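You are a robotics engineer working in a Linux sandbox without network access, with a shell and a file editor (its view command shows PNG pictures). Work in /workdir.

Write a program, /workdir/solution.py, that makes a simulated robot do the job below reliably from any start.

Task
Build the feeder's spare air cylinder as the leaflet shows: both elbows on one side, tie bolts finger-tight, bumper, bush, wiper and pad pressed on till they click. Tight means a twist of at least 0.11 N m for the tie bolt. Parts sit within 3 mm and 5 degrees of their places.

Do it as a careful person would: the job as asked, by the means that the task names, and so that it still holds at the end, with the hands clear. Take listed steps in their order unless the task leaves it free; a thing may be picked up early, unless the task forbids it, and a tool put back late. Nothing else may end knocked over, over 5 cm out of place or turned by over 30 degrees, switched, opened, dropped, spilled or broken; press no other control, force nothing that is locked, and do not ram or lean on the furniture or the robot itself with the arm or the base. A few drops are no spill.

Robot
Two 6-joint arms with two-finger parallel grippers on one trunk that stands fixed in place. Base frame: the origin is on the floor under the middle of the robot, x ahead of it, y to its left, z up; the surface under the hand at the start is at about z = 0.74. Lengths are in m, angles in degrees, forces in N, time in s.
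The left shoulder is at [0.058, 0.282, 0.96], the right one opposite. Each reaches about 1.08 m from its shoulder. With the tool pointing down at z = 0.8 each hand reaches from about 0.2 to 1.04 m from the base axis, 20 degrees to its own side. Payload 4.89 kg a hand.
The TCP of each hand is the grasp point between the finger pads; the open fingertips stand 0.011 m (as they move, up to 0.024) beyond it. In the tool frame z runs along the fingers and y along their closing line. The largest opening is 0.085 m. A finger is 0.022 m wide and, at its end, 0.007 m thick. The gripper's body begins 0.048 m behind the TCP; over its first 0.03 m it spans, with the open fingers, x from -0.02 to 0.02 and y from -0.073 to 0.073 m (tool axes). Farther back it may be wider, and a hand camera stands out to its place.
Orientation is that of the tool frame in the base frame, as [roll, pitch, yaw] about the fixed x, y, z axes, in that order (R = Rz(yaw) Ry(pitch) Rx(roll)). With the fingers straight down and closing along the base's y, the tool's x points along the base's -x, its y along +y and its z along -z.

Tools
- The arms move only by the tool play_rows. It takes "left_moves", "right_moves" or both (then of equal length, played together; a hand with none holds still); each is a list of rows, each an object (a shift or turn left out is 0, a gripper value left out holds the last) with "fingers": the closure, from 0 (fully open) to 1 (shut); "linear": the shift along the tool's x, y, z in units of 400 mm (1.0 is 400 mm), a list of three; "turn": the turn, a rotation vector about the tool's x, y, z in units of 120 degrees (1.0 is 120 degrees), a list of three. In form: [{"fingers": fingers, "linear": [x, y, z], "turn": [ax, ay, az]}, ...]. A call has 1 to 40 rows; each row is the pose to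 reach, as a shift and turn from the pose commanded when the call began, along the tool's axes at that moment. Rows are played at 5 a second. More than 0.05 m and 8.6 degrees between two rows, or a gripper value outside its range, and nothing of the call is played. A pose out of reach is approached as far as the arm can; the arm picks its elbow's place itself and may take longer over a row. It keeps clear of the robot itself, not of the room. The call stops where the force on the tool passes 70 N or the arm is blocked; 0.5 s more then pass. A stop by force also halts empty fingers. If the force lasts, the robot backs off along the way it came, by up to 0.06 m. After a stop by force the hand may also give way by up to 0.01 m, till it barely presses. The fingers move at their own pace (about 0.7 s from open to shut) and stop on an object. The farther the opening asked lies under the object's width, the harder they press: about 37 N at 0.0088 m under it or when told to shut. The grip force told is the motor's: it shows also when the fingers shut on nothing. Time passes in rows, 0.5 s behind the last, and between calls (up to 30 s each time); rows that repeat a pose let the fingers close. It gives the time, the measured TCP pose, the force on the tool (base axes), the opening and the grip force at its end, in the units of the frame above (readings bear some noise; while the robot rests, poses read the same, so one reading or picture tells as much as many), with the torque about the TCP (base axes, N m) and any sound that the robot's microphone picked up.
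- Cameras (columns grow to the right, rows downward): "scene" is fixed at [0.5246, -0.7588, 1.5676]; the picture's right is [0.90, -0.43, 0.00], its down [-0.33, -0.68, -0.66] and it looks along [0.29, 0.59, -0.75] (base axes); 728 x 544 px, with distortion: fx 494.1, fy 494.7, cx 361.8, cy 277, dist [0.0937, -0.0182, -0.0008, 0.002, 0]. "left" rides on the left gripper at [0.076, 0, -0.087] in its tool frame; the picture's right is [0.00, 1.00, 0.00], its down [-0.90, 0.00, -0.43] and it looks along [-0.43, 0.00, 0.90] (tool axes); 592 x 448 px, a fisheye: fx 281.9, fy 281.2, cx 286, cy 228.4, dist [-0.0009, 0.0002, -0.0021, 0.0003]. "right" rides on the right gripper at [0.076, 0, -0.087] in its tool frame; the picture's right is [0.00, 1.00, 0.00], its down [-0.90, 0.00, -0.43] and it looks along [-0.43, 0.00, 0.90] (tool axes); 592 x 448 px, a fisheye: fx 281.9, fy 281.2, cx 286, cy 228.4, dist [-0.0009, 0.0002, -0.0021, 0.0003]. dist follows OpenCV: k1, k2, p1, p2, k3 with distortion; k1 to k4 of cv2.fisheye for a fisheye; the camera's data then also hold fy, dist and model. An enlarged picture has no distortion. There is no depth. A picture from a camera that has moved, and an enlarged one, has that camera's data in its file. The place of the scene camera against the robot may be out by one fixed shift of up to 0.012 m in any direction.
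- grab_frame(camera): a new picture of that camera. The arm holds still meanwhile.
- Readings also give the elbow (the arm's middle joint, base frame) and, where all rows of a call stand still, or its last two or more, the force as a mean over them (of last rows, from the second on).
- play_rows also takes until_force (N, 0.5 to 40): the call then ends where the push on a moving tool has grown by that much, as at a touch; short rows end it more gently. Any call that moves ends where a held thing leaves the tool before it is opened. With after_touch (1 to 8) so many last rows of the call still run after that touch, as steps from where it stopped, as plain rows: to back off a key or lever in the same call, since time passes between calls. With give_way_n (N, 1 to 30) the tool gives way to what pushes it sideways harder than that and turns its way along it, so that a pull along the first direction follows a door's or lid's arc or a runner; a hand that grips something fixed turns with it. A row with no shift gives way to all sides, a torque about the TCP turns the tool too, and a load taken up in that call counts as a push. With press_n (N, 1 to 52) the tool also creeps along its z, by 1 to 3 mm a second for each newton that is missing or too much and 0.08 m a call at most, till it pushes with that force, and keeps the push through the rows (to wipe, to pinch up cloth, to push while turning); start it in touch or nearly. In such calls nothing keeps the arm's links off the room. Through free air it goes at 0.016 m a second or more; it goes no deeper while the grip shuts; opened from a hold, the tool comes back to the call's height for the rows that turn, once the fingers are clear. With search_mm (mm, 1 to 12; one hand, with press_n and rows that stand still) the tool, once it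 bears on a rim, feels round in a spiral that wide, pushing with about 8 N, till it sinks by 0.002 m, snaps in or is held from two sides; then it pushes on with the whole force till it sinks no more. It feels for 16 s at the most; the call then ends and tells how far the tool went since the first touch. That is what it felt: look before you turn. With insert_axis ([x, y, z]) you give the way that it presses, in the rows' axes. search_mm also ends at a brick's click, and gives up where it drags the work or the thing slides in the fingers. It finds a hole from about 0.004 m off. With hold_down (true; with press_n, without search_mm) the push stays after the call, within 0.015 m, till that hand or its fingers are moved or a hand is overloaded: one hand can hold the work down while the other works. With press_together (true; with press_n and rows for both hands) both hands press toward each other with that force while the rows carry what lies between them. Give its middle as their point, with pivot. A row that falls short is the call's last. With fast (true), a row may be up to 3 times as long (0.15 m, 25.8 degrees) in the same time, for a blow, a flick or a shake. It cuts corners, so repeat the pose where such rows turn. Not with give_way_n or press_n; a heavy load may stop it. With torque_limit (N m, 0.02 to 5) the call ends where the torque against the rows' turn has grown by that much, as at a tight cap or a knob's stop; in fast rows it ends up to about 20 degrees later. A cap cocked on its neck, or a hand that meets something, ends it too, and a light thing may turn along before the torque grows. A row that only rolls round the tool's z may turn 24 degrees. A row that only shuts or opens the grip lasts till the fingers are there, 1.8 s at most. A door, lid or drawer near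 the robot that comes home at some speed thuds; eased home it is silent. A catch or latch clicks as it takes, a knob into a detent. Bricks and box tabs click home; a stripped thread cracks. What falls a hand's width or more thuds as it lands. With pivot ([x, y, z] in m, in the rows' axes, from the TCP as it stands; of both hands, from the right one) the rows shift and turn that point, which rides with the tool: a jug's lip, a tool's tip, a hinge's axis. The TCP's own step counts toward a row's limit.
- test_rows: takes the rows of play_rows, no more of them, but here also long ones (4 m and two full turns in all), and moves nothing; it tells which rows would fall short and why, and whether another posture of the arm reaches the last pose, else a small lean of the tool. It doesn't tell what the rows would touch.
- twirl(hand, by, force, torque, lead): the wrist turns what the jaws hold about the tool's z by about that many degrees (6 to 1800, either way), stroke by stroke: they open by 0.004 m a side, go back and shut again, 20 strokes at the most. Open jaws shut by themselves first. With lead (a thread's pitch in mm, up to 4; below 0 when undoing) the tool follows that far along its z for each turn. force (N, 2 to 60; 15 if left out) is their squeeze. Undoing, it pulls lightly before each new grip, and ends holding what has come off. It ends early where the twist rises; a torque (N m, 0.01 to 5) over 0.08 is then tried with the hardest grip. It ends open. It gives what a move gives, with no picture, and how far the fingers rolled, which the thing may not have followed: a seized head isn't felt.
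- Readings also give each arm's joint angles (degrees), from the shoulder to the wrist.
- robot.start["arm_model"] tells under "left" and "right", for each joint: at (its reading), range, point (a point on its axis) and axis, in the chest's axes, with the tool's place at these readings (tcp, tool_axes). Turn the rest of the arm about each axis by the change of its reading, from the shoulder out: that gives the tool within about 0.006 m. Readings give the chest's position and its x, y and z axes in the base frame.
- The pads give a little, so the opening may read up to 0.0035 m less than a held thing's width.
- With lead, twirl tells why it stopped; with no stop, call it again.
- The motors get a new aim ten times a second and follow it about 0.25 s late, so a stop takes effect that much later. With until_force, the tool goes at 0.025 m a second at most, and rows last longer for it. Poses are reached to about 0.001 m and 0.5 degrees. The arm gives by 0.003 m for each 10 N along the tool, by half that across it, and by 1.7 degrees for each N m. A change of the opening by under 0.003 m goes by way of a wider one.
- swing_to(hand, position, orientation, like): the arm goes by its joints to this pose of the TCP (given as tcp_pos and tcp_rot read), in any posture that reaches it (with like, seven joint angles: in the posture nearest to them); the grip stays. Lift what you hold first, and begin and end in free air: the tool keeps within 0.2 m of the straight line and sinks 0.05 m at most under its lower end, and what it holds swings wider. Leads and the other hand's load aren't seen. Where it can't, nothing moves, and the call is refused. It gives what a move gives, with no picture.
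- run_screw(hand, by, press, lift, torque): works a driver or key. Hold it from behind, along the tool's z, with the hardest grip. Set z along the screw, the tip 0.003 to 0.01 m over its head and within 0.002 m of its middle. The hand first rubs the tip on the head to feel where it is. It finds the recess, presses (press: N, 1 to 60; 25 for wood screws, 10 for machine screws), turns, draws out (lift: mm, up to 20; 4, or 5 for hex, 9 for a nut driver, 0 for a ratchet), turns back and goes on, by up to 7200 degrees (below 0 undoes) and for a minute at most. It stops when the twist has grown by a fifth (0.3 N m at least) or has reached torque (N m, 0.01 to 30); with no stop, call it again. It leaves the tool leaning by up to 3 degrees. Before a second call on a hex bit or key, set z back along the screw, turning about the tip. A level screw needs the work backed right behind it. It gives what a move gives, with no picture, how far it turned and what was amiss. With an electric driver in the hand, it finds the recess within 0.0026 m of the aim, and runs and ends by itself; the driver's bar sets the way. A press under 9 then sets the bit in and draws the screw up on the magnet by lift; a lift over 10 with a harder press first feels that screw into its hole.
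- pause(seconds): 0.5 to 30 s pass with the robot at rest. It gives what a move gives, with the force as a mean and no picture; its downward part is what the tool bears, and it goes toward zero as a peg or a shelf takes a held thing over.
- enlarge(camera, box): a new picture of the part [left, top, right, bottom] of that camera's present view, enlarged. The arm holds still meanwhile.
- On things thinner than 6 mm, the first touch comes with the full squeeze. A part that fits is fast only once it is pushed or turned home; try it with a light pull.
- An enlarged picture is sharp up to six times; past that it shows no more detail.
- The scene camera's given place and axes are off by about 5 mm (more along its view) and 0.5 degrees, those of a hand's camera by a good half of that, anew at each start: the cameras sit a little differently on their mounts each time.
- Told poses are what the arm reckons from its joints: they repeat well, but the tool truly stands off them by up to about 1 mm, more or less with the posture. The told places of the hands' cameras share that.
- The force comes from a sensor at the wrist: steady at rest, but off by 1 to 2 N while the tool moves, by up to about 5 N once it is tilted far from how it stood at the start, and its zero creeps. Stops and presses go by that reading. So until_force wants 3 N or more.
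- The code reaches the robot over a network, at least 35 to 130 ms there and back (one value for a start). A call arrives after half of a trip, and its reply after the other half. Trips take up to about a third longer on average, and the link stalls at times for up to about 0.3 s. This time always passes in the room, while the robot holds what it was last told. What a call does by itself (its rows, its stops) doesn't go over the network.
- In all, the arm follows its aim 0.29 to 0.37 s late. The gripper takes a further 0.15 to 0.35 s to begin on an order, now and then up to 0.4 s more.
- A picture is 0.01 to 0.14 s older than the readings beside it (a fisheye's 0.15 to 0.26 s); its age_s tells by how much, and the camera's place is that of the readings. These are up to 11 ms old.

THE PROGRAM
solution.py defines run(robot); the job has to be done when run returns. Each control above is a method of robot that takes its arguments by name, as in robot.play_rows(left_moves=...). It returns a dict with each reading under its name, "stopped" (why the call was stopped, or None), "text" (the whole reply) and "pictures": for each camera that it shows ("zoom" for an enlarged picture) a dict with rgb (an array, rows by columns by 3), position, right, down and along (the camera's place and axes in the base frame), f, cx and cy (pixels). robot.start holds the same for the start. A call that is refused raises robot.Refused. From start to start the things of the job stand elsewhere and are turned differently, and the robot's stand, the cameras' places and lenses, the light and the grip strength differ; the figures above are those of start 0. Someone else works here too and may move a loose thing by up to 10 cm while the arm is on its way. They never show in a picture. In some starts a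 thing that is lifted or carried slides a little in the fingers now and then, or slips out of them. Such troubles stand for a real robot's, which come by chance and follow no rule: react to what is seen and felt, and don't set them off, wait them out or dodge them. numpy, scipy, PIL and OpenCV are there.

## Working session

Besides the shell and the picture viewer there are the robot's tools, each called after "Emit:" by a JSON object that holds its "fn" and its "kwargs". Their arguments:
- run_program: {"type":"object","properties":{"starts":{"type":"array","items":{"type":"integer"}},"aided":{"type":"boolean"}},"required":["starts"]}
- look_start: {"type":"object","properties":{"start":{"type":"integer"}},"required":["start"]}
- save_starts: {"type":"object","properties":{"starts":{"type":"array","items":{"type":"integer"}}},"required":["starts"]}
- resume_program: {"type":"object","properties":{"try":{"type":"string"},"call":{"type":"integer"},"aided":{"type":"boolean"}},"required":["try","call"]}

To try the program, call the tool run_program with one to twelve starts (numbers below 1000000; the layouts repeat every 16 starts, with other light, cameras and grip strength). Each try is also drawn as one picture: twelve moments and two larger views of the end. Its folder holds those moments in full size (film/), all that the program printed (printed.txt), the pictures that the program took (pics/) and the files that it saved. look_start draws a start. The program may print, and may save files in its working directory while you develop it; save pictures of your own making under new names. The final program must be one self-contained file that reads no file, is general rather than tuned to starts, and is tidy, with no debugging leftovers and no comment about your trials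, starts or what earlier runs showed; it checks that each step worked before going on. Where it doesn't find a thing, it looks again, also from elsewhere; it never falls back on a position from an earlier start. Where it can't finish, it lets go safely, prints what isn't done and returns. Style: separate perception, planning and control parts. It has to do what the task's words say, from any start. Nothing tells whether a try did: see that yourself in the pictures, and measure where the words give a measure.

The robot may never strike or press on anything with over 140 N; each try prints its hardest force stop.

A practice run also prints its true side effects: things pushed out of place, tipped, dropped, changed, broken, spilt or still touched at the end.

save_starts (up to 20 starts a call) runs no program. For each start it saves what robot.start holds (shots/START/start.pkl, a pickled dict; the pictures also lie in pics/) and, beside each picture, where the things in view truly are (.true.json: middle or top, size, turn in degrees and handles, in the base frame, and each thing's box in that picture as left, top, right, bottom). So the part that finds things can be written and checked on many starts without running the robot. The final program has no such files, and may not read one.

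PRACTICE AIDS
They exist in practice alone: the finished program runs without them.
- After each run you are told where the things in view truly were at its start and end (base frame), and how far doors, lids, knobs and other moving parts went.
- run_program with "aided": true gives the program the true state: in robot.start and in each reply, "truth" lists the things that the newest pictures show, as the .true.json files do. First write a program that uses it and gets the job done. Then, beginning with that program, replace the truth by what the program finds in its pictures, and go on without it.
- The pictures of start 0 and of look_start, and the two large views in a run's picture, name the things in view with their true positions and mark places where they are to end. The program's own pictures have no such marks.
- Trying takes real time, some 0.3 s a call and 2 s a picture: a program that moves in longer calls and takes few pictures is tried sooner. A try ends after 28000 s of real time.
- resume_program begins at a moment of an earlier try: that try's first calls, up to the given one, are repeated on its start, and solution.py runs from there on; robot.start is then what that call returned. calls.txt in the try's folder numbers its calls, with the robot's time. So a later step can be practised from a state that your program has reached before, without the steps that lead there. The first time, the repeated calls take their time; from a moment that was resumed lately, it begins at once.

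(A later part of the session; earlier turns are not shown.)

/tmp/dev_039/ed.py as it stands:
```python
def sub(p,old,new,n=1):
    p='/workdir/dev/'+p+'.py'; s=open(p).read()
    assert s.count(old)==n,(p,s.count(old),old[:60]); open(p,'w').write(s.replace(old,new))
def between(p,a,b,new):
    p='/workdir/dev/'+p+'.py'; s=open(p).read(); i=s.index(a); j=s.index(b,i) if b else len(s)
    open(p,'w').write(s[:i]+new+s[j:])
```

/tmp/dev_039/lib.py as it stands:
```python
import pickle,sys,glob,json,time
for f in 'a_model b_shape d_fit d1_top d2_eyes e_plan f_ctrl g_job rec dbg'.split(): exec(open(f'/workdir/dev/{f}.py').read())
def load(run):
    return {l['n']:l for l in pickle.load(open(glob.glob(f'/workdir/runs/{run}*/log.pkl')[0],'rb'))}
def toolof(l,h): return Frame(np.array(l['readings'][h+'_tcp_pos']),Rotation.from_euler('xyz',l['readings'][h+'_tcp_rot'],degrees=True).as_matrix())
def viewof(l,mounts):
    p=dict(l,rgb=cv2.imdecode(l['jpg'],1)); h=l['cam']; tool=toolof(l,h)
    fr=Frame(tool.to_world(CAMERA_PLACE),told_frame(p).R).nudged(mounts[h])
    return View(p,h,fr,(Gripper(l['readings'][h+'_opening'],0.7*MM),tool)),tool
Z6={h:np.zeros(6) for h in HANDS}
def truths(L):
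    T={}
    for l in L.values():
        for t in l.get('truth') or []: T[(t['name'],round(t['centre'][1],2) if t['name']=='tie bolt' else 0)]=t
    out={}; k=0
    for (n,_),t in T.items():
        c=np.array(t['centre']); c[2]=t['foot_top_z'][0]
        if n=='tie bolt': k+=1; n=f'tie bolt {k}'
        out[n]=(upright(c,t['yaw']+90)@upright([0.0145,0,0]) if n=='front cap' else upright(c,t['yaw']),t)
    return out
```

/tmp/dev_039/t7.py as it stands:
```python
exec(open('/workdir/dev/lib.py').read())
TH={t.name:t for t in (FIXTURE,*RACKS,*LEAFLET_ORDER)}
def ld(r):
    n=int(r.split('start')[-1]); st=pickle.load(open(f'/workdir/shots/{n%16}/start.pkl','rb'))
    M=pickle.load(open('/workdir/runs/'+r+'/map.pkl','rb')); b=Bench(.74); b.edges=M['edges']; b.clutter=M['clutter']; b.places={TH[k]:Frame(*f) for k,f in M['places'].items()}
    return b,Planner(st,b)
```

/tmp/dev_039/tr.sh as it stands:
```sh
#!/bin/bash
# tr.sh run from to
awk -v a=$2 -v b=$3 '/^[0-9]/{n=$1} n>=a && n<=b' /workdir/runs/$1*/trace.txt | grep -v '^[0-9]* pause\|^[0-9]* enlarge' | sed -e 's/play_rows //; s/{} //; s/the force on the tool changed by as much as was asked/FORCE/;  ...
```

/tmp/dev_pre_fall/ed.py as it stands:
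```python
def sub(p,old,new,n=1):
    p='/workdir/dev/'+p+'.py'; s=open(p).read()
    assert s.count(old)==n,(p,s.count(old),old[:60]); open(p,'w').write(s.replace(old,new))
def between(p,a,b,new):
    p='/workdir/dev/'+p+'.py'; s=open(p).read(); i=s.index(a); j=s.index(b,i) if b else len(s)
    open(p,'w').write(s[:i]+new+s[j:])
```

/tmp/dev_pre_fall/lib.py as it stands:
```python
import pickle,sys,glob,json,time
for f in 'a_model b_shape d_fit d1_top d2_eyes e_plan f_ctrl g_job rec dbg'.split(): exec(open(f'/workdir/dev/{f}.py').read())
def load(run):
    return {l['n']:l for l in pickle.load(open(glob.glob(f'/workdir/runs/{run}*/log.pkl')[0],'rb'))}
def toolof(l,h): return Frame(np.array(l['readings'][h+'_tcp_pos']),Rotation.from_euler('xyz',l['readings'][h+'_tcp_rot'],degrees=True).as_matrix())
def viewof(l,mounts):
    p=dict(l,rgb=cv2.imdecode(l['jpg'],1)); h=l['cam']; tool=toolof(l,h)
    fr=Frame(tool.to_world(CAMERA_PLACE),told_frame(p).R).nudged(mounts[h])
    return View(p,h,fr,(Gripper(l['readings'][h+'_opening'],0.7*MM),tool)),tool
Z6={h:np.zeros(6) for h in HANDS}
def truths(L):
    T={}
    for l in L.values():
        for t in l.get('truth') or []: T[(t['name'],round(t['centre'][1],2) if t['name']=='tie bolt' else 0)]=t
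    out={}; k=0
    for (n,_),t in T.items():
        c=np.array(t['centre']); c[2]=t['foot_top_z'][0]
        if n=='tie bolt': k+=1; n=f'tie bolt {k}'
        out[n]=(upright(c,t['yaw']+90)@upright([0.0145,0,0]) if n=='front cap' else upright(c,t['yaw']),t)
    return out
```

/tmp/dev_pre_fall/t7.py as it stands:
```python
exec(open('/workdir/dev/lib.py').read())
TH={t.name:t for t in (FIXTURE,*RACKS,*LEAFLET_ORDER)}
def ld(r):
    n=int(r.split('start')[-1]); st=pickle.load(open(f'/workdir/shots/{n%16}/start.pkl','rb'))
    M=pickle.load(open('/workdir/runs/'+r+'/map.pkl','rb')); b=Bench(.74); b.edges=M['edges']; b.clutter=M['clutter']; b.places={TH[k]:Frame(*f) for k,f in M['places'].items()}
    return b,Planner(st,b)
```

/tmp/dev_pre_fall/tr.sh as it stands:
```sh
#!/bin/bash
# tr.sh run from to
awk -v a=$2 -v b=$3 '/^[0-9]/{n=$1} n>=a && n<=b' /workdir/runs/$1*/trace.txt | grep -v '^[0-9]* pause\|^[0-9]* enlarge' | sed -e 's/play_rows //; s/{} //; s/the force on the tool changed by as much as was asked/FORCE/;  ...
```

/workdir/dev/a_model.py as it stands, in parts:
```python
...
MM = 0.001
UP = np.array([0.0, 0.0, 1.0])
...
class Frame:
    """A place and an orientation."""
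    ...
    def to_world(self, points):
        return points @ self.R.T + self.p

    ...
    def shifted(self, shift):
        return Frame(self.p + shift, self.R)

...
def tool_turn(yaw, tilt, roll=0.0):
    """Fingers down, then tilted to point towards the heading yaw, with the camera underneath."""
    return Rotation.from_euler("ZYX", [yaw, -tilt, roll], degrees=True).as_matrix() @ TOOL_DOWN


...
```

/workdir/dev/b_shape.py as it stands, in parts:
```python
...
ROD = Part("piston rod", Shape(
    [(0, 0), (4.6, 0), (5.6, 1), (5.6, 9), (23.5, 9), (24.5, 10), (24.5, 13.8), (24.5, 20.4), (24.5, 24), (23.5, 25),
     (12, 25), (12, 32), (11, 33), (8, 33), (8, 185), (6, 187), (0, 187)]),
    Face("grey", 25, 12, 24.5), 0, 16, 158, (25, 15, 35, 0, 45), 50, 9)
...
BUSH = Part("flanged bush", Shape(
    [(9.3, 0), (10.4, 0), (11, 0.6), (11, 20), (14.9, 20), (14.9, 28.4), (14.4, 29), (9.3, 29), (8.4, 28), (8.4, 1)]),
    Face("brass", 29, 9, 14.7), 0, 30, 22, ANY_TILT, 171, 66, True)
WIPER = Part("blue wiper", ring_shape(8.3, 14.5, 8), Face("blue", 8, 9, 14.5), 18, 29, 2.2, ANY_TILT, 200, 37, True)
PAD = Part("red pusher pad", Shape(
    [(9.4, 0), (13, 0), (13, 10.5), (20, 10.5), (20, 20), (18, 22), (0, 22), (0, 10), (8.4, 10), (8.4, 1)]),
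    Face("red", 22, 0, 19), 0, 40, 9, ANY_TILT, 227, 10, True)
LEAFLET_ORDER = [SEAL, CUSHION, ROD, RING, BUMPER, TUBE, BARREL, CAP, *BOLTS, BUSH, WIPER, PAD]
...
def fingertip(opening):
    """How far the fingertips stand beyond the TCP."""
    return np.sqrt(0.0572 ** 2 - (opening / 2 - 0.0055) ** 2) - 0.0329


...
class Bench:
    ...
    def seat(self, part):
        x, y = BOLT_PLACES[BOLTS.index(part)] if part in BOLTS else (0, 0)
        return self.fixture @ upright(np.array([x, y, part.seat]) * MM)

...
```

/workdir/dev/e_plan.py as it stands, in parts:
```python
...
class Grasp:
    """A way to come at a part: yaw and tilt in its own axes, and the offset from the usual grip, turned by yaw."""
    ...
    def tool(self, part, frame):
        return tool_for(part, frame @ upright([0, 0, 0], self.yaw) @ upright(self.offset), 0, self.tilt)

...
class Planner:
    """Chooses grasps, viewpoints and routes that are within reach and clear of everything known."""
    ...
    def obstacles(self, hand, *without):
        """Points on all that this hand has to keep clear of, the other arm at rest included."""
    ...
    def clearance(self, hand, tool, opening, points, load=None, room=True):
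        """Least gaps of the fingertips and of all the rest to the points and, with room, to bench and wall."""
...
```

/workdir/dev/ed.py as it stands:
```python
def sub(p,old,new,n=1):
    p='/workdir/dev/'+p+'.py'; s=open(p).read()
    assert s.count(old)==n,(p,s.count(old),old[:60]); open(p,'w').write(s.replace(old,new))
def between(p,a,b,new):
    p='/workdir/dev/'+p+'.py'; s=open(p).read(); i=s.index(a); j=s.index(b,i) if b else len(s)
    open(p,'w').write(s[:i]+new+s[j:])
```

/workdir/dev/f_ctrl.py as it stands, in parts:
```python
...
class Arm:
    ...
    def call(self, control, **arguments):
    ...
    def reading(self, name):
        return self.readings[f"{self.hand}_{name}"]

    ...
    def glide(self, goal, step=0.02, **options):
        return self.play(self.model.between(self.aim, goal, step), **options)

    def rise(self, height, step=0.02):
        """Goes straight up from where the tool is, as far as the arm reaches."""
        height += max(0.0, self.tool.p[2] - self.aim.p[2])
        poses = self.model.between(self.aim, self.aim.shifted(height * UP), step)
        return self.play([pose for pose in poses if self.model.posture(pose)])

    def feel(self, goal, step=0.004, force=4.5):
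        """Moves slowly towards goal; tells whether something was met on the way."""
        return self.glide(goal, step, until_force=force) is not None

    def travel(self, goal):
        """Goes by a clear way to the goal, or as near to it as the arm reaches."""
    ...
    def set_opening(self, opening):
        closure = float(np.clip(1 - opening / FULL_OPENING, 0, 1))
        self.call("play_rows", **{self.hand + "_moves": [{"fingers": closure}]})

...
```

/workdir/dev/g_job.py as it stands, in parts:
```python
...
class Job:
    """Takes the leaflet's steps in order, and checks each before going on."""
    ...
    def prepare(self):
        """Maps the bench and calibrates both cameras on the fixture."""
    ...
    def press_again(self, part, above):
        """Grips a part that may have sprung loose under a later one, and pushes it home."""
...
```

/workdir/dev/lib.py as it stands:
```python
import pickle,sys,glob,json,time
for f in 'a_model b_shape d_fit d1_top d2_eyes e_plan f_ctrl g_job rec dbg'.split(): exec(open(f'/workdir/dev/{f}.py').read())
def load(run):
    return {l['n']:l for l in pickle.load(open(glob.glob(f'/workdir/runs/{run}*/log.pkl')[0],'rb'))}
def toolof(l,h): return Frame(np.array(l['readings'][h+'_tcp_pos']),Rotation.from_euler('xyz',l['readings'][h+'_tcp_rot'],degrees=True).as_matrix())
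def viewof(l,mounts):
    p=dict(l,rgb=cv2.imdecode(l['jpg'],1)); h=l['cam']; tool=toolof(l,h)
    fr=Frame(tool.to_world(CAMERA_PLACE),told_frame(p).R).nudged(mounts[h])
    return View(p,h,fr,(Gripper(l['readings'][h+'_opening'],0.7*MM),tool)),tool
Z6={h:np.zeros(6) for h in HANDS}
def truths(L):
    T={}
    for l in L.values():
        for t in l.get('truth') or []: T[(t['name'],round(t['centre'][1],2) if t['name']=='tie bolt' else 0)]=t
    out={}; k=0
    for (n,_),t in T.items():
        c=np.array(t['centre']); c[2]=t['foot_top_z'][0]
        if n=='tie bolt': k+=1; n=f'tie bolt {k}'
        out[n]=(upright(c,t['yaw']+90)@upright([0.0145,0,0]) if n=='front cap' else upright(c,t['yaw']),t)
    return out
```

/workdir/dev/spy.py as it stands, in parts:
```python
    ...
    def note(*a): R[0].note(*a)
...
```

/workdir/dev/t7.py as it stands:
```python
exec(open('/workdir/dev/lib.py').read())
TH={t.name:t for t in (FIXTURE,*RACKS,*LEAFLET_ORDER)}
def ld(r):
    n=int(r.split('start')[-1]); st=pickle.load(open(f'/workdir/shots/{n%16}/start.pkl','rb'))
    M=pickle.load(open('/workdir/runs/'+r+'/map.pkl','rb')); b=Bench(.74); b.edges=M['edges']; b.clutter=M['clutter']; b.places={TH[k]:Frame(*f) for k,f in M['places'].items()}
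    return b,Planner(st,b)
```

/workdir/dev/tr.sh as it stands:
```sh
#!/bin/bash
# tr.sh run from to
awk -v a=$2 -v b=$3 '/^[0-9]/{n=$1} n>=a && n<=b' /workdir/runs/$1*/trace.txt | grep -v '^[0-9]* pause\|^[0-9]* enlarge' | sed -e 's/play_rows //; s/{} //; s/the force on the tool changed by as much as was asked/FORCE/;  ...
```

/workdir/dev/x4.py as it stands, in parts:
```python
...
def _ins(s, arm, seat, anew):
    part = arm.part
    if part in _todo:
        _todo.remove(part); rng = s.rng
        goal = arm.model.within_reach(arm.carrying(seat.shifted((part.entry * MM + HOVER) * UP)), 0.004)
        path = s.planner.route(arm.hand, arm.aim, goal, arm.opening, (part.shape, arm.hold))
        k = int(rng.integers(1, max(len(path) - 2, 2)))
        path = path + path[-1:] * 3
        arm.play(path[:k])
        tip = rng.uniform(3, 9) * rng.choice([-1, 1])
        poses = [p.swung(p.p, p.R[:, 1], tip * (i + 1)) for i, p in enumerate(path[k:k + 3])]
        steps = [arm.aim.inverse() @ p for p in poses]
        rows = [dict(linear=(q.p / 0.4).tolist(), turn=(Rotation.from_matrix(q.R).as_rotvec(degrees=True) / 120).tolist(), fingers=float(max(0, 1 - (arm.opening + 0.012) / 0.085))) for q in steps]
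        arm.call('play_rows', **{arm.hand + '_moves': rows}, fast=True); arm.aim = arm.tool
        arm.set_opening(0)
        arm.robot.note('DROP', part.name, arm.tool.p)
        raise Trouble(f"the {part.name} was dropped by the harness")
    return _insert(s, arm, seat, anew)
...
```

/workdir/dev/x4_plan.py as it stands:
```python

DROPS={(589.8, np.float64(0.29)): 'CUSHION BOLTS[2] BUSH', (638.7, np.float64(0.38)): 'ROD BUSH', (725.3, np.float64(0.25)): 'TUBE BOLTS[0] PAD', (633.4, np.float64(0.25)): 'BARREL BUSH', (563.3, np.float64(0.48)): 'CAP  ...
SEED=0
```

```bash
cd /workdir; for r in 16 17 18 19 20 23 24 26; do echo == $r; grep 'EXAMINE\|DETOUR\|DROP \|left the f' runs/041_start$r/trace.txt | grep -v '^[0-9]' | grep -v 'EXAMINE.*\] None' | sed -e 's/^## //; s/EXAMINE \([a-z 0-9]*\)\[[^]]*\]/EX \1/; s/np.int64//g; s/np.float64//g; s/DETOUR .* ->/DET/' | cut -c1-130; done
```

```text
== 16
[143] DROP black cushion [ 0.77 -0.04  0.83]
[152] DET None
[152] DET None
[152] DET None
[187] PRINT Trying again: the brown sensing ring left the fingers.
[228] EX brown sensing ring  mid=[0.761, 0.271, 0.762] lean=0 head=-101 ([0.762, 0.271, 0.762], 0)
[393] DROP tie bolt 3 [ 0.77 -0.32  1.18]
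[496] EX tie bolt 4  mid=[0.685, -0.306, 0.772] lean=108 head=-25 ([0.685, -0.306, 0.773], 108)
[496] DET ('r', 180, -120, (0.0), 'mid=[0.602, -0.32, 0.747] lean=90 head=138')
[528] EX tie bolt 4  mid=[0.602, -0.321, 0.745] lean=88 head=150 ([0.603, -0.321, 0.745], 88)
[537] PRINT Trying again: the tie bolt 4 left the fingers.
[597] EX tie bolt 4  mid=[0.599, -0.318, 0.745] lean=88 head=151 ([0.599, -0.319, 0.746], 88)
[632] DROP flanged bush [ 0.95 -0.37  0.9 ]
[672] EX flanged bush  mid=[1.002, -0.408, 0.754] lean=180 head=-23 ([1.002, -0.408, 0.754], 180)
[672] DET ('r', (30), 135, (0.9), 'mid=[0.602, -0.32, 0.755] lean=90 head=-90')
[706] EX flanged bush  mid=[0.599, -0.319, 0.753] lean=79 head=-0 ([0.599, -0.32, 0.754], 79)
[706] DET ('r', 0, 45, (0.4), 'mid=[0.602, -0.32, 0.754] lean=0 head=-0')
== 17
[124] DROP piston rod [0.74 0.08 1.03]
[164] EX piston rod  mid=[0.755, 0.086, 0.797] lean=65 head=-30 ([0.755, 0.087, 0.798], 64)
[405] DROP flanged bush [ 0.75 -0.37  1.07]
[446] EX flanged bush  mid=[0.956, -0.458, 0.754] lean=180 head=115 ([0.955, -0.458, 0.754], 180)
[446] DET None
[484] EX flanged bush  mid=[0.956, -0.458, 0.754] lean=180 head=-162 ([0.955, -0.458, 0.754], 180)
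[484] DET ('r', (5), -135, (1.1), 'mid=[0.634, -0.252, 0.755] lean=90 head=-90')
[518] EX flanged bush  mid=[0.637, -0.254, 0.754] lean=79 head=-178 ([0.637, -0.254, 0.754], 79)
[518] DET ('r', 180, -60, (0.4), 'mid=[0.634, -0.252, 0.754] lean=0 head=180')
== 18
[190] DROP white stop tube [0.57 0.25 1.05]
[230] EX white stop tube  mid=[0.618, 0.26, 0.754] lean=90 head=13 ([0.618, 0.26, 0.754], 90)
[230] DET ('l', 0, 105, (0.5), 'mid=[0.5, 0.26, 0.754] lean=90 head=0')
[264] EX white stop tube  mid=[0.501, 0.24, 0.754] lean=90 head=0 ([0.501, 0.24, 0.754], 90)
[264] DET ('l', 0, 45, (0.4), 'mid=[0.5, 0.26, 0.751] lean=0 head=-0')
[359] DROP tie bolt 1 [ 0.75 -0.06  1.21]
[489] EX tie bolt 4  mid=[0.815, -0.053, 0.747] lean=88 head=-35 ([0.814, -0.052, 0.746], 88)
[489] DET None
[492] DET None
[495] DET None
[533] EX tie bolt 4  mid=[0.815, -0.052, 0.746] lean=88 head=-35 ([0.814, -0.052, 0.746], 88)
[533] DET ('r', 0, 90, (4.3), 'mid=[0.59, -0.19, 0.747] lean=90 head=-45')
[565] EX tie bolt 4  mid=[0.591, -0.189, 0.746] lean=88 head=-31 ([0.59, -0.19, 0.746], 88)
[642] DROP red pusher pad [ 0.53 -0.01  1.06]
[684] EX red pusher pad  mid=[0.593, 0.029, 0.752] lean=180 head=-159 ([0.592, 0.029, 0.751], 180)
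[684] DET ('l', (15), -150, (0.3), 'mid=[0.506, 0.26, 0.76] lean=90 head=-30')
[718] EX red pusher pad  mid=[0.507, 0.26, 0.76] lean=90 head=-120 ([0.506, 0.26, 0.76], 90)
[718] DET ('l', 180, -60, (0.1), 'mid=[0.506, 0.26, 0.751] lean=0 head=-150')
== 19
[215] DROP barrel [ 0.69 -0.03  1.12]
[257] EX barrel  mid=[0.334, 0.295, 0.768] lean=90 head=69 ([0.335, 0.295, 0.768], 90)
[257] DET ('l', 0, 60, (0.8), 'mid=[0.552, 0.248, 0.795] lean=0 head=-0')
[425] DROP flanged bush [ 0.62 -0.12  1.  ]
[466] EX flanged bush  mid=[0.437, -0.144, 0.754] lean=180 head=-39 ([0.438, -0.144, 0.754], 180)
[466] DET ('r', (120), -150, (0.4), 'mid=[0.612, -0.262, 0.755] lean=90 head=-90')
[500] EX flanged bush  mid=[0.616, -0.271, 0.754] lean=79 head=-170 ([0.616, -0.27, 0.754], 79)
[500] DET ('r', 180, -60, (0.4), 'mid=[0.612, -0.262, 0.754] lean=0 head=180')
== 20
[100] PRINT Trying again: the black cushion left the fingers.
[141] EX black cushion  mid=[0.77, -0.151, 0.746] lean=0 head=102 ([0.77, -0.151, 0.746], 0)
[218] PRINT Trying again: the orange bumper left the fingers.
[259] EX orange bumper  mid=[0.71, 0.184, 0.762] lean=0 head=-49 ([0.71, 0.183, 0.762], 0)
[336] DROP front cap [ 0.79 -0.42  1.05]
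[377] EX front cap  mid=[0.58, -0.471, 0.761] lean=180 head=-49 ([0.571, -0.461, 0.761], 180)
[377] DET ('r', 180, -150, (0.0), 'mid=[0.604, -0.26, 0.773] lean=90 head=138')
[411] EX front cap  mid=[0.605, -0.26, 0.773] lean=90 head=128 ([0.605, -0.26, 0.787], 90)
[411] DET ('r', 180, -45, (0.0), 'mid=[0.604, -0.26, 0.761] lean=0 head=-45')
[578] DROP blue wiper [0.74 0.03 1.05]
[619] EX blue wiper  mid=[0.873, 0.102, 0.744] lean=0 head=-104 ([0.872, 0.101, 0.744], 180)
== 23
[168] DROP orange bumper [0.7  0.13 1.01]
[209] EX orange bumper  mid=[0.713, 0.126, 0.762] lean=0 head=154 ([0.714, 0.126, 0.762], 0)
[356] DROP tie bolt 3 [ 0.87 -0.12  1.18]
[443] EX tie bolt 4  mid=[0.899, -0.049, 0.745] lean=88 head=78 ([0.899, -0.049, 0.746], 88)
[521] DROP red pusher pad [ 0.75 -0.23  1.06]
[562] EX red pusher pad  mid=[0.747, -0.226, 0.751] lean=0 head=-155 ([0.746, -0.226, 0.751], 0)
== 24
[127] DROP piston rod [0.67 0.01 1.03]
[168] EX piston rod  mid=[0.699, 0.169, 0.762] lean=99 head=-94 ([0.699, 0.169, 0.763], 99)
[200] PRINT Trying again: the brown sensing ring left the fingers.
[240] EX brown sensing ring  mid=[0.625, 0.313, 0.762] lean=0 head=102 ([0.625, 0.312, 0.762], 0)
[248] PRINT Trying again: the brown sensing ring left the fingers.
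[288] EX brown sensing ring  mid=[0.626, 0.313, 0.762] lean=0 head=156 ([0.626, 0.313, 0.762], 0)
[430] DROP tie bolt 2 [ 0.77 -0.16  1.2 ]
[485] PRINT Trying again: the tie bolt 3 left the fingers.
[713] EX tie bolt 4  mid=[0.716, -0.196, 0.76] lean=77 head=172 ([0.716, -0.196, 0.761], 78)
[746] PRINT Trying again: the flanged bush left the fingers.
[786] EX flanged bush  mid=[0.624, -0.185, 0.754] lean=0 head=-54 ([0.624, -0.185, 0.754], 0)
[817] DROP blue wiper [0.67 0.01 1.05]
== 26
[192] DROP white stop tube [0.83 0.02 1.05]
[232] EX white stop tube  mid=[0.911, -0.039, 0.751] lean=0 head=100 ([0.911, -0.039, 0.751], 180)
[232] DET None
[270] EX white stop tube  mid=[0.911, -0.039, 0.751] lean=0 head=-147 ([0.911, -0.039, 0.751], 180)
[486] DROP red pusher pad [ 0.74 -0.07  1.06]
[527] EX red pusher pad  mid=[0.628, -0.021, 0.751] lean=180 head=180 ([0.628, -0.021, 0.751], 180)
[527] DET ('r', (-30), -150, (0.3), 'mid=[0.626, -0.262, 0.76] lean=90 head=60')
[561] EX red pusher pad  mid=[0.627, -0.261, 0.76] lean=90 head=150 ([0.627, -0.261, 0.76], 90)
[561] DET ('r', 180, -60, (0.0), 'mid=[0.626, -0.262, 0.751] lean=0 head=165')
```

```bash
cd /workdir; grep 'seen blue wiper\|hand \[' runs/041_start20/trace.txt | tail -9 | cut -c1-60; cat dev/show.py
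```

```text
## [535]  hand [-45.  15.   0.] d=[-0.55 -0.14 -0.2 ] r=[-0.
## [557]  hand [ 0. -0. -0.] d=[-0.23 -0.22  0.2 ] r=[-0.42 
## [571]  seen blue wiper l [-15.  -0.   0.] d=[0.98 0.49 0.
## [623]  seen blue wiper l [-14.   0.   0.] d=[ 0.07 -0.21 
## [630]  hand [-0. -0. -0.] d=[0.05 0.37 0.1 ] r=[ 1.   -0.
## [650]  seen blue wiper r [-0. -0. -0.] d=[-0.27 -0.41  0.
## [672]  seen blue wiper r [-0. -0.  0.] d=[ 0.06 -0.13  0.
## [694]  seen blue wiper r [-0. -0.  0.] d=[ 0.   -0.02  0.
## [726]  hand [15. -0. -0.] d=[-0.14 -0.04  0.1 ] r=[-0.19 
import sys,pickle,cv2,numpy as np
run=sys.argv[1]; w=int(sys.argv[2]); ns=[int(a) for a in sys.argv[3:]]
L=pickle.load(open(f'/workdir/runs/{run}/log.pkl','rb'))
ims=[]
for l in L:
    if l['n'] in ns or (len(ns)==2 and ns[1]<0 and ns[0]<=l['n']<=-ns[1]):
        i=cv2.imdecode(l['jpg'],1)[...,::-1]; i=(255*(i/255.)**0.8).astype(np.uint8)
        if l['cam']!='scene': i=i[::-1,::-1]
        i=cv2.resize(i,(w,w),interpolation=cv2.INTER_AREA); cv2.putText(i,str(l['n']),(3,16),0,0.55,(0,255,255),1); ims.append(i)
cols=min(len(ims),max(1,1800//w))
while len(ims)%cols: ims.append(ims[0]*0)
cv2.imwrite('/workdir/pics/m.png',np.vstack([np.hstack(ims[i:i+cols]) for i in range(0,len(ims),cols)]))
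```

```bash
cd /workdir; rm -f pics/m.png; python3 dev/show.py 041_start20 400 571 623 630 650; grep 'seen white\|hand \[' runs/041_start26/trace.txt | sed -n 5,9p | cut -c1-60
```

```text
## [172]  hand [-16.  45.   0.] d=[0.38 0.35 0.69] r=[ 1.89 
## [185]  seen white stop tube l [-45.  45.  -0.] d=[1.07 1.
## [275]  seen white stop tube l [-62.  49.  -0.] d=[-0.3  -
## [282]  hand [ 0. 49. -0.] d=[-0.23  0.93 -0.1 ] r=[-0.1  
## [303]  hand [14. 45.  1.] d=[-0.22 -0.28 -0.2 ] r=[-0.12 
```

View /workdir/pics/m.png

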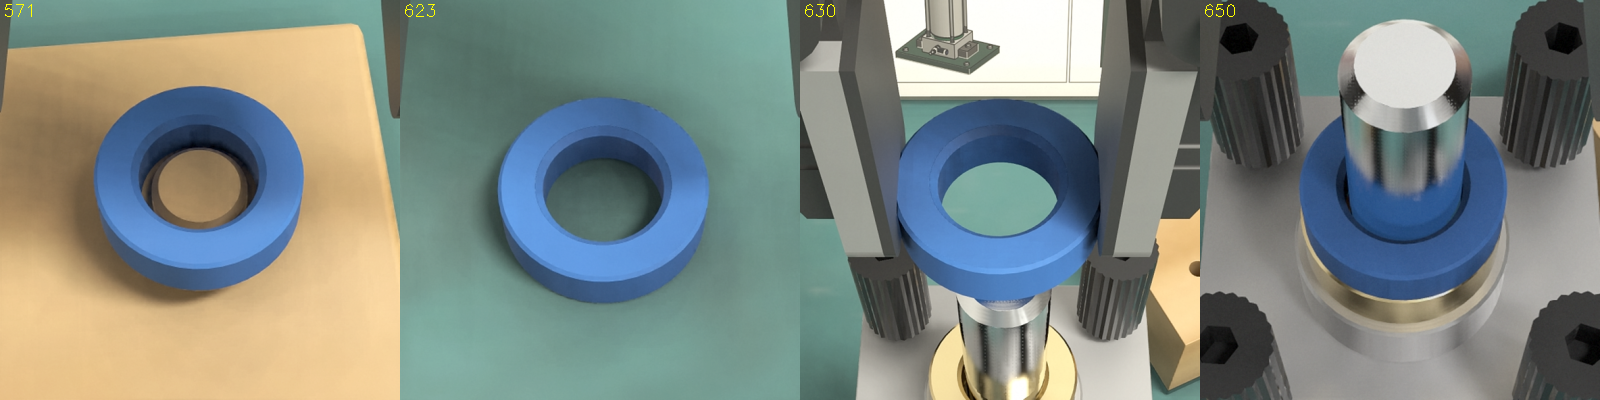

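```bash
cd /workdir; export OMP_NUM_THREADS=1; cat > /tmp/t.py <<'EOF'
exec(open('/workdir/dev/t7.py').read())
b,P=ld('039_start48')
for p in LEAFLET_ORDER: b.places[p]=b.seat(p); b.fitted.add(p)
for p in (BUSH,WIPER):
  for t in (35,45,50,55,60):
    for off in ((0,0,0),(-.003,0,0),(.003,0,0)):
        g=Grasp('right',0,t,.05,0,off); tool=g.tool(p,b.seat(p))
        pad=b.seat(PAD).to_world(PAD.shape.skin); oth=P.obstacles('right',p,PAD,BUSH,WIPER,ROD)
        low=tool.to_world(np.array([.011,0,fingertip(.03)]))-b.seat(p).p
        print(p.name,t,off[0],(low*1000).round(1),'shut/pad',np.round(P.clearance('right',tool,.03,pad),4)*1000,'shut/oth',np.round(P.clearance('right',tool,.03,oth),4)*1000,'open',np.round(P.clearance('right',tool,.05,np.vstack([oth,pad])),4)*1000)
EOF
python3 /tmp/t.py;  dev/tr.sh 039_start48 1084 1102 150 | sed -e 's/ t=[0-9.]*//; s/ T\[[^]]*\]//'
```

```text
flanged bush 35 0 [-0.6  0.  22.1] shut/pad [1. 0.] shut/oth [ 0.4 11.1] open [1.3 5.1]
flanged bush 35 -0.003 [-3.6  0.  22.1] shut/pad [0.7 0. ] shut/oth [ 1.4 11.3] open [1.8 5.4]
flanged bush 35 0.003 [ 2.4 -0.  22.1] shut/pad [0.8 0. ] shut/oth [ 0.  11.1] open [0.  5.1]
flanged bush 45 0 [-0.1  0.  22.1] shut/pad [2.1 0. ] shut/oth [0.4 6.1] open [1.  6.5]
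flanged bush 45 -0.003 [-3.1  0.  22.1] shut/pad [2.6 0. ] shut/oth [0.  7.8] open [0.  7.6]
flanged bush 45 0.003 [ 2.9 -0.  22.1] shut/pad [2.1 0. ] shut/oth [0.  5.7] open [1.1 5.8]
flanged bush 50 0 [-0.1  0.  22.1] shut/pad [3.2 0. ] shut/oth [0.  4.8] open [0.  7.5]
flanged bush 50 -0.003 [-3.1  0.  22.1] shut/pad [4.  1.5] shut/oth [0.  7.1] open [0.  9.6]
flanged bush 50 0.003 [ 2.9 -0.  22.1] shut/pad [2.3 0. ] shut/oth [0.3 2.8] open [0.8 5.3]
flanged bush 55 0 [-0.1  0.  22. ] shut/pad [4.2 2. ] shut/oth [0.  4.3] open [0.  6.9]
flanged bush 55 -0.003 [-3.1  0.  22. ] shut/pad [5.5 3.6] shut/oth [0.  6.7] open [0.  9.4]
flanged bush 55 0.003 [ 2.9 -0.  22. ] shut/pad [3.3 1.2] shut/oth [0.  1.8] open [0.  4.5]
flanged bush 60 0 [-0.1  0.  22. ] shut/pad [5.7 4.4] shut/oth [0. 4.] open [0.  6.6]
flanged bush 60 -0.003 [-3.1  0.  22. ] shut/pad [7.  6.6] shut/oth [0.  6.6] open [0.  9.2]
flanged bush 60 0.003 [ 2.9 -0.  22. ] shut/pad [4.5 2.1] shut/oth [0.  1.4] open [0. 4.]
blue wiper 35 0 [-0.6  0.   2.3] shut/pad [0. 0.] shut/oth [ 4.5 20.4] open [5.1 6.2]
blue wiper 35 -0.003 [-3.6  0.   2.3] shut/pad [0. 0.] shut/oth [ 6.2 20.5] open [5.1 7. ]
blue wiper 35 0.003 [ 2.4 -0.   2.3] shut/pad [0. 0.] shut/oth [ 2.8 20.4] open [5.1 5.7]
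blue wiper 45 0 [-0.1  0.   2.3] shut/pad [0. 0.] shut/oth [ 6.9 15.1] open [5.3 8.1]
blue wiper 45 -0.003 [-3.1  0.   2.3] shut/pad [0.  0.9] shut/oth [ 4.7 15.8] open [4.8 9.2]
blue wiper 45 0.003 [ 2.9 -0.   2.3] shut/pad [0. 0.] shut/oth [ 5.1 14.9] open [5.1 7.1]
blue wiper 50 0 [-0.1  0.   2.3] shut/pad [0. 1.] shut/oth [ 5.4 12.6] open [5.5 9.4]
blue wiper 50 -0.003 [-3.1  0.   2.3] shut/pad [0. 2.] shut/oth [ 3.5 13.9] open [ 3.6 10.9]
blue wiper 50 0.003 [ 2.9 -0.   2.3] shut/pad [0. 0.] shut/oth [ 6.3 11.9] open [5.4 8.1]
blue wiper 55 0 [-0.1  0.   2.3] shut/pad [0. 2.] shut/oth [ 3.9 10.4] open [ 4. 11.]
blue wiper 55 -0.003 [-3.1  0.   2.3] shut/pad [1.5 4.1] shut/oth [ 2.2 12.3] open [ 2.4 12.6]
blue wiper 55 0.003 [ 2.9 -0.   2.3] shut/pad [0.  1.1] shut/oth [5.6 9.1] open [5.7 9.5]
blue wiper 60 0 [-0.1  0.   2.3] shut/pad [1.9 4.3] shut/oth [2.4 8.8] open [ 2.6 11.4]
blue wiper 60 -0.003 [-3.1  0.   2.3] shut/pad [2.1 6.6] shut/oth [ 0.9 11.3] open [ 1.3 13.9]
blue wiper 60 0.003 [ 2.9 -0.   2.3] shut/pad [1. 2.] shut/oth [3.9 6.7] open [4.  9.1]
1084 {'uf': 7} r n=5 [0.7749, -0.0393, 1.0087] [-179.9, 14.9, -165.0] F[-1.0, -0.2, 0.6] o=0.0399 g=32.8 stopped in row 5:
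1085 {'press_n': 10} r n=6 [0.7741, -0.0397, 1.0015] [-179.8, 15.0, -165.0] F[-4.6, 0.8, 2.1] o=0.0399 g=32.8 heard: sna
1086 {'uf': 7} r n=1 [0.7743, -0.0395, 1.0016] [-179.8, 14.8, -165.0] F[-4.4, -1.1, -3.6] o=0.0399 g=32.8 heard: pop
## [1086]   peck [0. 0.] d=[-0.94  0.09  0.98] r=[-0.12  0.32 -0.09] [-4.4, -1.1, -3.6] 0
1087 r n=1 [0.7742, -0.0395, 1.0015] [-179.8, 14.8, -165.0] F[-0.3, 0.3, -0.6] o=0.0399 g=32.2 
1088 {'uf': 11} r n=10 [0.7742, -0.0396, 1.0015] [-179.8, 15.0, -165.0] F[-5.8, -1.7, 5.7] o=0.0399 g=33.0 
1089 r n=1 [0.7741, -0.0397, 1.0015] [-179.8, 15.1, -165.0] F[-0.1, -0.1, -0.4] o=0.0483 g=0.0 
1090 r n=2 [0.7754, -0.0393, 1.0317] [-179.8, 15.0, -165.0] F[-0.3, 0.0, -1.4] o=0.0483 g=0.1 
1091 r n=1 [0.7754, -0.0392, 1.0318] [-179.8, 15.0, -165.0] F[0.1, -0.2, -1.2] o=0.0262 g=0.0 
1092 r n=4 [0.7749, -0.0401, 1.0298] [-179.8, 15.1, -165.0] F[-0.5, 0.6, 0.0] o=0.0262 g=0.0 
1093 {'uf': 4.5} r n=14 [0.7749, -0.0399, 1.0149] [-179.9, 15.0, -165.0] F[-0.7, 0.6, 0.1] o=0.0262 g=0.0 stopped in ro
1094 {'press_n': 12} r n=10 [0.7746, -0.0395, 1.0147] [-179.9, 15.3, -165.0] F[-0.8, 0.1, 11.4] o=0.0269 g=1.2 
1095 {'press_n': 18} r n=10 [0.7746, -0.0393, 1.0146] [-179.9, 15.5, -165.0] F[-1.2, -0.6, 17.8] o=0.0269 g=1.9 
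1096 {'press_n': 26} r n=10 [0.7745, -0.0393, 1.0146] [-179.8, 15.9, -165.0] F[-2.1, -1.2, 26.2] o=0.0269 g=5.7 
1097 r n=5 [0.7745, -0.0394, 1.0146] [-179.7, 15.3, -164.9] F[-0.7, -0.1, 10.5] o=0.0262 g=0.5 
1098 r n=3 [0.7746, -0.0395, 1.0209] [-179.6, 15.0, -164.8] F[-0.2, 0.5, -0.6] o=0.0255 g=0.0 stopped in row 3: the held 
## [1100]  placed d=[-0.09 -0.19 -0.29] r=[ 0.15 -0.58 -0.  ] 0.94 clicks 0 ([0.775, -0.04, 0.978], 0.967, 0)
## [1100] PRINT Trying again: the red pusher pad has not clicked.
1101 r n=1 [0.7743, -0.0394, 1.021] [-179.6, 15.1, -164.8] F[-0.3, 0.2, -0.4] o=0.0542 g=0.1 
1102 r n=7 [0.7743, -0.0402, 1.0389] [-180.0, 0.3, -164.9] F[0.0, 0.8, 0.0] o=0.0542 g=0.1 
```

```bash
cd /workdir; export OMP_NUM_THREADS=1; cat > dev/x5.py <<'EOF'


def slant_pose(frame, side, away, rise, roll=15, opening=0.075):
    turn = tool_turn(0, 0, roll * side)
    finger = np.array([0, -side * opening / 2, fingertip(opening)])
    return frame @ Frame(np.array([0, -side * away, rise]) * MM - turn @ finger, turn)
def _build(s):
    s.prepare()
    arm = s.hands['right']; R = arm.robot; seat = s.bench.seat(BUSH)
    arm.rise(0.03); arm.set_opening(0.075)
    side = 1
    arm.glide(slant_pose(seat, side, 24, 85))
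    arm.feel(slant_pose(seat, side, 24, 40))
    arm.feel(slant_pose(seat, side, 19, 25))
    for f in (3, 6, 10, 14):
        R.note('push', f)
        arm.feel(slant_pose(seat, side, 8, 25), 0.0008, f)
        arm.call('pause', seconds=0.5); R.note(arm.reading('force'))
        if s.ears.clicks: break
        R.note('down')
        arm.feel(arm.aim.shifted(-0.004 * UP), 0.0008, 11)
        if s.ears.clicks: break
        arm.glide(slant_pose(seat, side, 19, 25))
    arm.glide(slant_pose(seat, side, 24, 28))
    arm.rise(0.07)
    print('clicks', s.ears.clicks, 'pops', s.ears.pops)
Job.build = _build
EOF
python3 dev/mkres.py 039_start48 1100 x5.py; cat > /tmp/t.py <<'EOF'
exec(open('/workdir/dev/t7.py').read()); exec(open('/workdir/dev/x5.py').read())
b,P=ld('039_start48')
for p in LEAFLET_ORDER: b.places[p]=b.seat(p); b.fitted.add(p)
for side in (1,-1):
  for a,r in ((24,85),(24,60),(24,40),(19,25),(15,25),(15,33)):
    print(side,a,r,np.round(P.clearance('right',slant_pose(b.seat(BUSH),side,a,r),.075,P.obstacles('right',BUSH,WIPER)),4)*1000)
EOF
python3 /tmp/t.py
```

```text
ctx 1100 at_seat red pusher pad 14
1 24 85 [ 9.2 47.5]
1 24 60 [ 5.6 25.4]
1 24 40 [ 5.8 14.3]
1 19 25 [5.5 7.1]
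1 15 25 [4.7 6. ]
1 15 33 [3.9 5.2]
-1 24 85 [ 9.2 47.5]
-1 24 60 [ 5.6 25.4]
-1 24 40 [ 5.8 14.3]
-1 19 25 [5.5 7.1]
-1 15 25 [4.7 6. ]
-1 15 33 [3.9 5.2]
```

Emit:
{"fn": "resume_program", "kwargs": {"try": "039_start48", "call": 1101, "aided": true}}

```text
start 48: the program ran to its end; ended at 2263 s after 25 calls; force stops 0; side effects: none; picture: runs/042_start48/film.png
truly, at the start (base frame, m): green seal middle [0.752, 0.35, 0.76], turned -84.0 degrees; black cushion middle [0.728, -0.164, 0.746], turned -51.0 degrees; piston rod middle [0.866, 0.105, 0.833], turned -145.0 degrees; brown sensing ring middle [0.76, 0.27, 0.762], turned -84.0 degrees; white stop tube middle [0.706, 0.064, 0.751], turned -139.0 degrees; barrel middle [0.92, -0.18, 0.795], turned 167.0 degrees; front cap middle [0.76, -0.509, 0.761], turned 7.0 degrees; orange bumper middle [0.767, 0.201, 0.762], turned -84.0 degrees; flanged bush middle [0.953, -0.372, 0.754], turned -175.0 degrees; blue wiper middle [0.773, 0.141, 0.762], turned -84.0 degrees; red pusher pad middle [0.573, -0.178, 0.751], turned -144.0 degrees; tie bolt middle [0.797, -0.264, 0.831], turned -109.0 degrees; tie bolt middle [0.782, -0.306, 0.831], turned -109.0 degrees; tie bolt middle [0.767, -0.349, 0.831], turned -109.0 degrees; tie bolt middle [0.753, -0.391, 0.831], turned -109.0 degrees; peg board middle [0.762, 0.25, 0.751], turned -84.0 degrees
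truly, at the end (base frame, m): green seal middle [0.775, -0.041, 0.782], turned -74.0 degrees; black cushion middle [0.775, -0.04, 0.793], turned -36.0 degrees; piston rod middle [0.775, -0.04, 0.883], turned -161.0 degrees; brown sensing ring middle [0.775, -0.04, 0.819], turned -102.0 degrees; white stop tube middle [0.775, -0.04, 0.842], turned -123.0 degrees; barrel middle [0.775, -0.04, 0.84], turned -162.0 degrees; front cap middle [0.76, -0.039, 0.91], turned -90.0 degrees; orange bumper middle [0.775, -0.04, 0.827], turned -100.0 degrees; flanged bush middle [0.774, -0.039, 0.927], turned -150.0 degrees; blue wiper middle [0.775, -0.039, 0.945], turned -52.0 degrees; red pusher pad middle [0.775, -0.04, 0.978], turned -149.0 degrees; tie bolt middle [0.799, -0.016, 0.86], turned -67.0 degrees; tie bolt middle [0.751, -0.064, 0.86], turned -125.0 degrees; tie bolt middle [0.799, -0.064, 0.86], turned -4.0 degrees; tie bolt middle [0.751, -0.016, 0.86], turned -165.0 degrees
[23] clicks 0 pops 1
[24] Not done: the red pusher pad is not fitted.
[25] calls 25 real 49 cpu 1
```

```bash
cd /workdir; dev/tr.sh 042_start48 1 30 170 | sed -e 's/ t=[0-9.]*//; s/ T\[[^]]*\]//'
```

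```text
1 r n=2 [0.7744, -0.0394, 1.0508] [-179.6, 15.1, -164.8] F[-0.3, 0.1, -0.9] o=0.0542 g=0.0 
2 r n=1 [0.7745, -0.0394, 1.0508] [-179.6, 15.1, -164.9] F[-0.4, 0.1, -1.0] o=0.0756 g=0.0 
3 r n=4 [0.7753, -0.0313, 1.0204] [165.0, 0.1, 179.9] F[-0.4, 0.2, -0.5] o=0.0756 g=0.0 
4 {'uf': 4.5} r n=12 [0.775, -0.0312, 0.9746] [165.0, 0.0, 179.9] F[0.0, 0.6, -0.7] o=0.0756 g=0.0 
5 {'uf': 4.5} r n=4 [0.7746, -0.0269, 0.9594] [165.0, 0.0, 179.9] F[-0.1, 0.2, 0.0] o=0.0756 g=0.0 
## [5] push 3
6 {'uf': 3} r n=14 [0.7746, -0.0208, 0.9599] [165.1, 0.0, 179.9] F[-0.5, -1.0, -0.2] o=0.0756 g=1.6 stopped in row 11: FORCE
## [7] [-0.7, -1.0, -0.3]
## [7] down
8 {'uf': 11} r n=6 [0.7745, -0.0209, 0.9556] [165.0, 0.0, 179.9] F[0.1, 0.4, 0.1] o=0.0756 g=0.1 
9 r n=1 [0.7746, -0.0259, 0.9599] [165.0, 0.0, 179.9] F[-0.7, 0.3, -0.1] o=0.0756 g=0.0 
## [9] push 6
10 {'uf': 6} r n=14 [0.7747, -0.0204, 0.959] [165.4, 0.0, 179.7] F[-0.2, -1.4, -0.5] o=0.0759 g=0.7 stopped in row 14: FORCE
## [11] [0.0, -1.7, -0.9]
## [11] down
12 {'uf': 11} r n=6 [0.7747, -0.0203, 0.9559] [165.5, -0.1, 179.7] F[0.0, -2.4, 0.4] o=0.0759 g=2.2 
13 r n=1 [0.775, -0.0255, 0.9598] [164.8, -0.2, -179.8] F[0.2, 0.7, -0.8] o=0.0756 g=0.1 
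## [13] push 10
14 {'uf': 10} r n=14 [0.7755, -0.0188, 0.9603] [165.3, -0.1, 179.8] F[-0.6, -7.3, 1.9] o=0.0773 g=4.5 heard: pop
## [15] [-0.5, -7.3, 1.6]
## [15] down
16 {'uf': 11} r n=6 [0.7751, -0.0186, 0.9575] [165.4, 0.0, 179.8] F[0.6, -8.1, 2.9] o=0.0773 g=5.5 
17 r n=1 [0.7738, -0.0227, 0.9578] [164.8, -0.1, -180.0] F[-0.4, 0.4, -0.9] o=0.0756 g=0.0 
## [17] push 14
18 {'uf': 14} r n=10 [0.7753, -0.0186, 0.9604] [165.1, 0.0, 179.9] F[0.3, -5.9, 0.2] o=0.0766 g=3.5 
## [19] [0.4, -5.8, 0.2]
## [19] down
20 {'uf': 11} r n=6 [0.775, -0.0186, 0.9581] [165.3, 0.0, 179.9] F[0.4, -6.2, 2.7] o=0.0766 g=4.5 
21 r n=1 [0.7744, -0.0233, 0.9576] [164.8, -0.1, 180.0] F[0.1, 0.5, -0.4] o=0.0756 g=0.0 
22 r n=1 [0.7742, -0.0317, 0.9627] [164.7, -0.1, -180.0] F[-0.5, 0.5, -0.5] o=0.0756 g=0.1 
23 r n=4 [0.774, -0.0325, 1.0326] [164.8, 0.0, 179.9] F[-0.3, 0.1, -1.0] o=0.0756 g=0.0 
## [23] PRINT clicks 0 pops 1
24 r n=20 [0.3604, -0.4813, 1.0978] [179.7, 0.1, 180.0] F[0.1, 1.1, -0.4] o=0.0756 g=0.2 
## [24] PRINT Not done: the red pusher pad is not fitted.
25 grab_frame {'camera': 'scene'} taken
## [25] PRINT calls 25 real 49 cpu 1
```

```bash
cd /workdir; export OMP_NUM_THREADS=1; cat > /tmp/t.py <<'EOF'
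exec(open('/workdir/dev/lib.py').read())
for r,n0 in (('039_start48',995),('042_start48',0),('039_start45',970),('039_start46',1070),('034_start32',900)):
    L=load(r); print(r); last=None
    for n,l in L.items():
        if n<n0: continue
        o=[(t['name'].split()[-1],(np.array(t['centre'])*1000).round().astype(int).tolist(),(np.array(t['foot_top_z'])*1000).round().astype(int).tolist(),t['tilt'],t['yaw']) for t in l['truth'] or [] if t['name'].split()[-1] in('bush','wiper','pad') and t['centre'][2]>.9 and t['centre'][2]<(.95 if 'wiper' in t['name'] or 'bush' in t['name'] else .985)]
        if o and o!=last: print(' ',n,*o)
        last=o
print(L[n]['truth'][0])
EOF
python3 /tmp/t.py; grep -h 'heard' runs/041_start*/trace.txt | sed 's/.*heard: //; s/ |.*//' | sort | uniq -c;  grep 'pop' runs/041_start*/trace.txt | sed -e 's/ t=[0-9.]*//; s/ T\[[^]]*\]//; s/play_rows//; s/runs.//; s/.trace.txt//' | cut -c1-170; ls runs/042_start48
```

```text
039_start48
  1005 ('bush', [774, -40, 926], [911, 940], 0, -158.0)
  1035 ('bush', [774, -40, 926], [911, 940], 0, -157.0) ('wiper', [774, -40, 944], [940, 948], 0, -60.0)
  1100 ('bush', [774, -40, 926], [911, 940], 0, -157.0) ('wiper', [775, -39, 944], [940, 948], 0, -60.0) ('pad', [775, -40, 978], [967, 989], 0, -149.0)
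  1169 ('bush', [775, -39, 925], [911, 940], 0, -155.0) ('wiper', [775, -39, 944], [940, 948], 0, -57.0) ('pad', [775, -39, 978], [967, 989], 0, -149.0)
  1192 ('bush', [775, -39, 925], [911, 940], 0, -152.0) ('wiper', [775, -39, 944], [940, 948], 0, -53.0) ('pad', [775, -40, 978], [967, 989], 0, -149.0)
042_start48
  25 ('bush', [774, -39, 927], [912, 941], 0, -150.0) ('wiper', [775, -39, 945], [941, 949], 0, -52.0) ('pad', [775, -40, 978], [967, 989], 0, -149.0)
039_start45
  979 ('bush', [624, 61, 926], [911, 940], 0, -15.0)
  1013 ('bush', [624, 61, 926], [911, 940], 0, -15.0) ('wiper', [624, 61, 944], [940, 948], 0, -90.0)
  1032 ('bush', [624, 61, 926], [911, 940], 0, -15.0) ('wiper', [624, 61, 944], [940, 948], 0, -90.0) ('pad', [625, 60, 978], [967, 989], 0, 94.0)
039_start46
  1077 ('bush', [774, 61, 926], [911, 940], 0, -98.0)
  1107 ('bush', [774, 61, 926], [911, 940], 0, -98.0) ('wiper', [774, 61, 944], [940, 948], 0, -89.0)
  1125 ('bush', [774, 61, 926], [911, 940], 0, -98.0) ('wiper', [774, 61, 944], [940, 948], 0, -89.0) ('pad', [775, 60, 978], [967, 989], 0, 129.0)
034_start32
  924 ('bush', [774, -39, 926], [911, 940], 0, -146.0)
  950 ('bush', [775, -40, 925], [911, 940], 0, -147.0) ('wiper', [775, -40, 944], [940, 948], 0, -68.0)
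  973 ('bush', [775, -40, 925], [911, 940], 0, -146.0) ('wiper', [775, -40, 944], [940, 948], 0, -68.0)
  1017 ('bush', [775, -40, 925], [911, 940], 0, -147.0) ('wiper', [775, -40, 944], [940, 948], 0, -68.0)
  1039 ('bush', [775, -40, 925], [911, 940], 0, -148.0) ('wiper', [775, -40, 944], [940, 948], 0, -68.0)
{'name': 'green seal', 'centre': [0.775, -0.04, 0.782], 'size': [0.058, 0.058, 0.005], 'yaw': -71.0, 'tilt': 0, 'foot_top_z': [0.78, 0.785]}
     39 snap
     20 thud
      7 thud, thud
calls.txt
film
film.png
log.pkl
pics
printed.txt
solution.py
trace.txt
```

```bash
cd /workdir; export OMP_NUM_THREADS=1; cat > /tmp/e.py <<'EOF'
exec(open('/workdir/dev/ed.py').read())
between('x5','def _build(s):',None,'''def _build(s):
    s.prepare()
    arm = s.hands['right']; R = arm.robot; seat = s.bench.seat(BUSH)
    arm.rise(0.03)
    def again(part, tilt, off):
        R.note('AGAIN', part.name, tilt, off)
        Planner.regripping = lambda P, p, a: Grasp('right', 0, tilt, 0.048, 0, off)
        try: s.press_again(part, PAD)
        except Trouble as t: print(t); arm.part = None; arm.set_opening(0.048); arm.rise(0.08)
        print('clicks', s.ears.clicks, 'pops', s.ears.pops)
    again(WIPER, 55, (-0.002, 0, 0))
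    arm.set_opening(0.075)
    side = 1
    arm.travel(slant_pose(seat, side, 24, 95))
    arm.feel(slant_pose(seat, side, 24, 40))
    arm.feel(slant_pose(seat, side, 19, 25))
    arm.feel(slant_pose(seat, side, 6, 25), 0.0008, 12)
    arm.glide(slant_pose(seat, side, 24, 28))
    arm.rise(0.07)
    print('clicks', s.ears.clicks, 'pops', s.ears.pops)
    again(BUSH, 55, (0, 0, 0.004))
    again(WIPER, 55, (-0.002, 0, 0))
    again(BUSH, 50, (0, 0, 0.003))
Job.build = _build
''')
EOF
python3 /tmp/e.py; python3 dev/mkres.py 039_start48 1100 x5.py
```

```text
ctx 1100 at_seat red pusher pad 14
```

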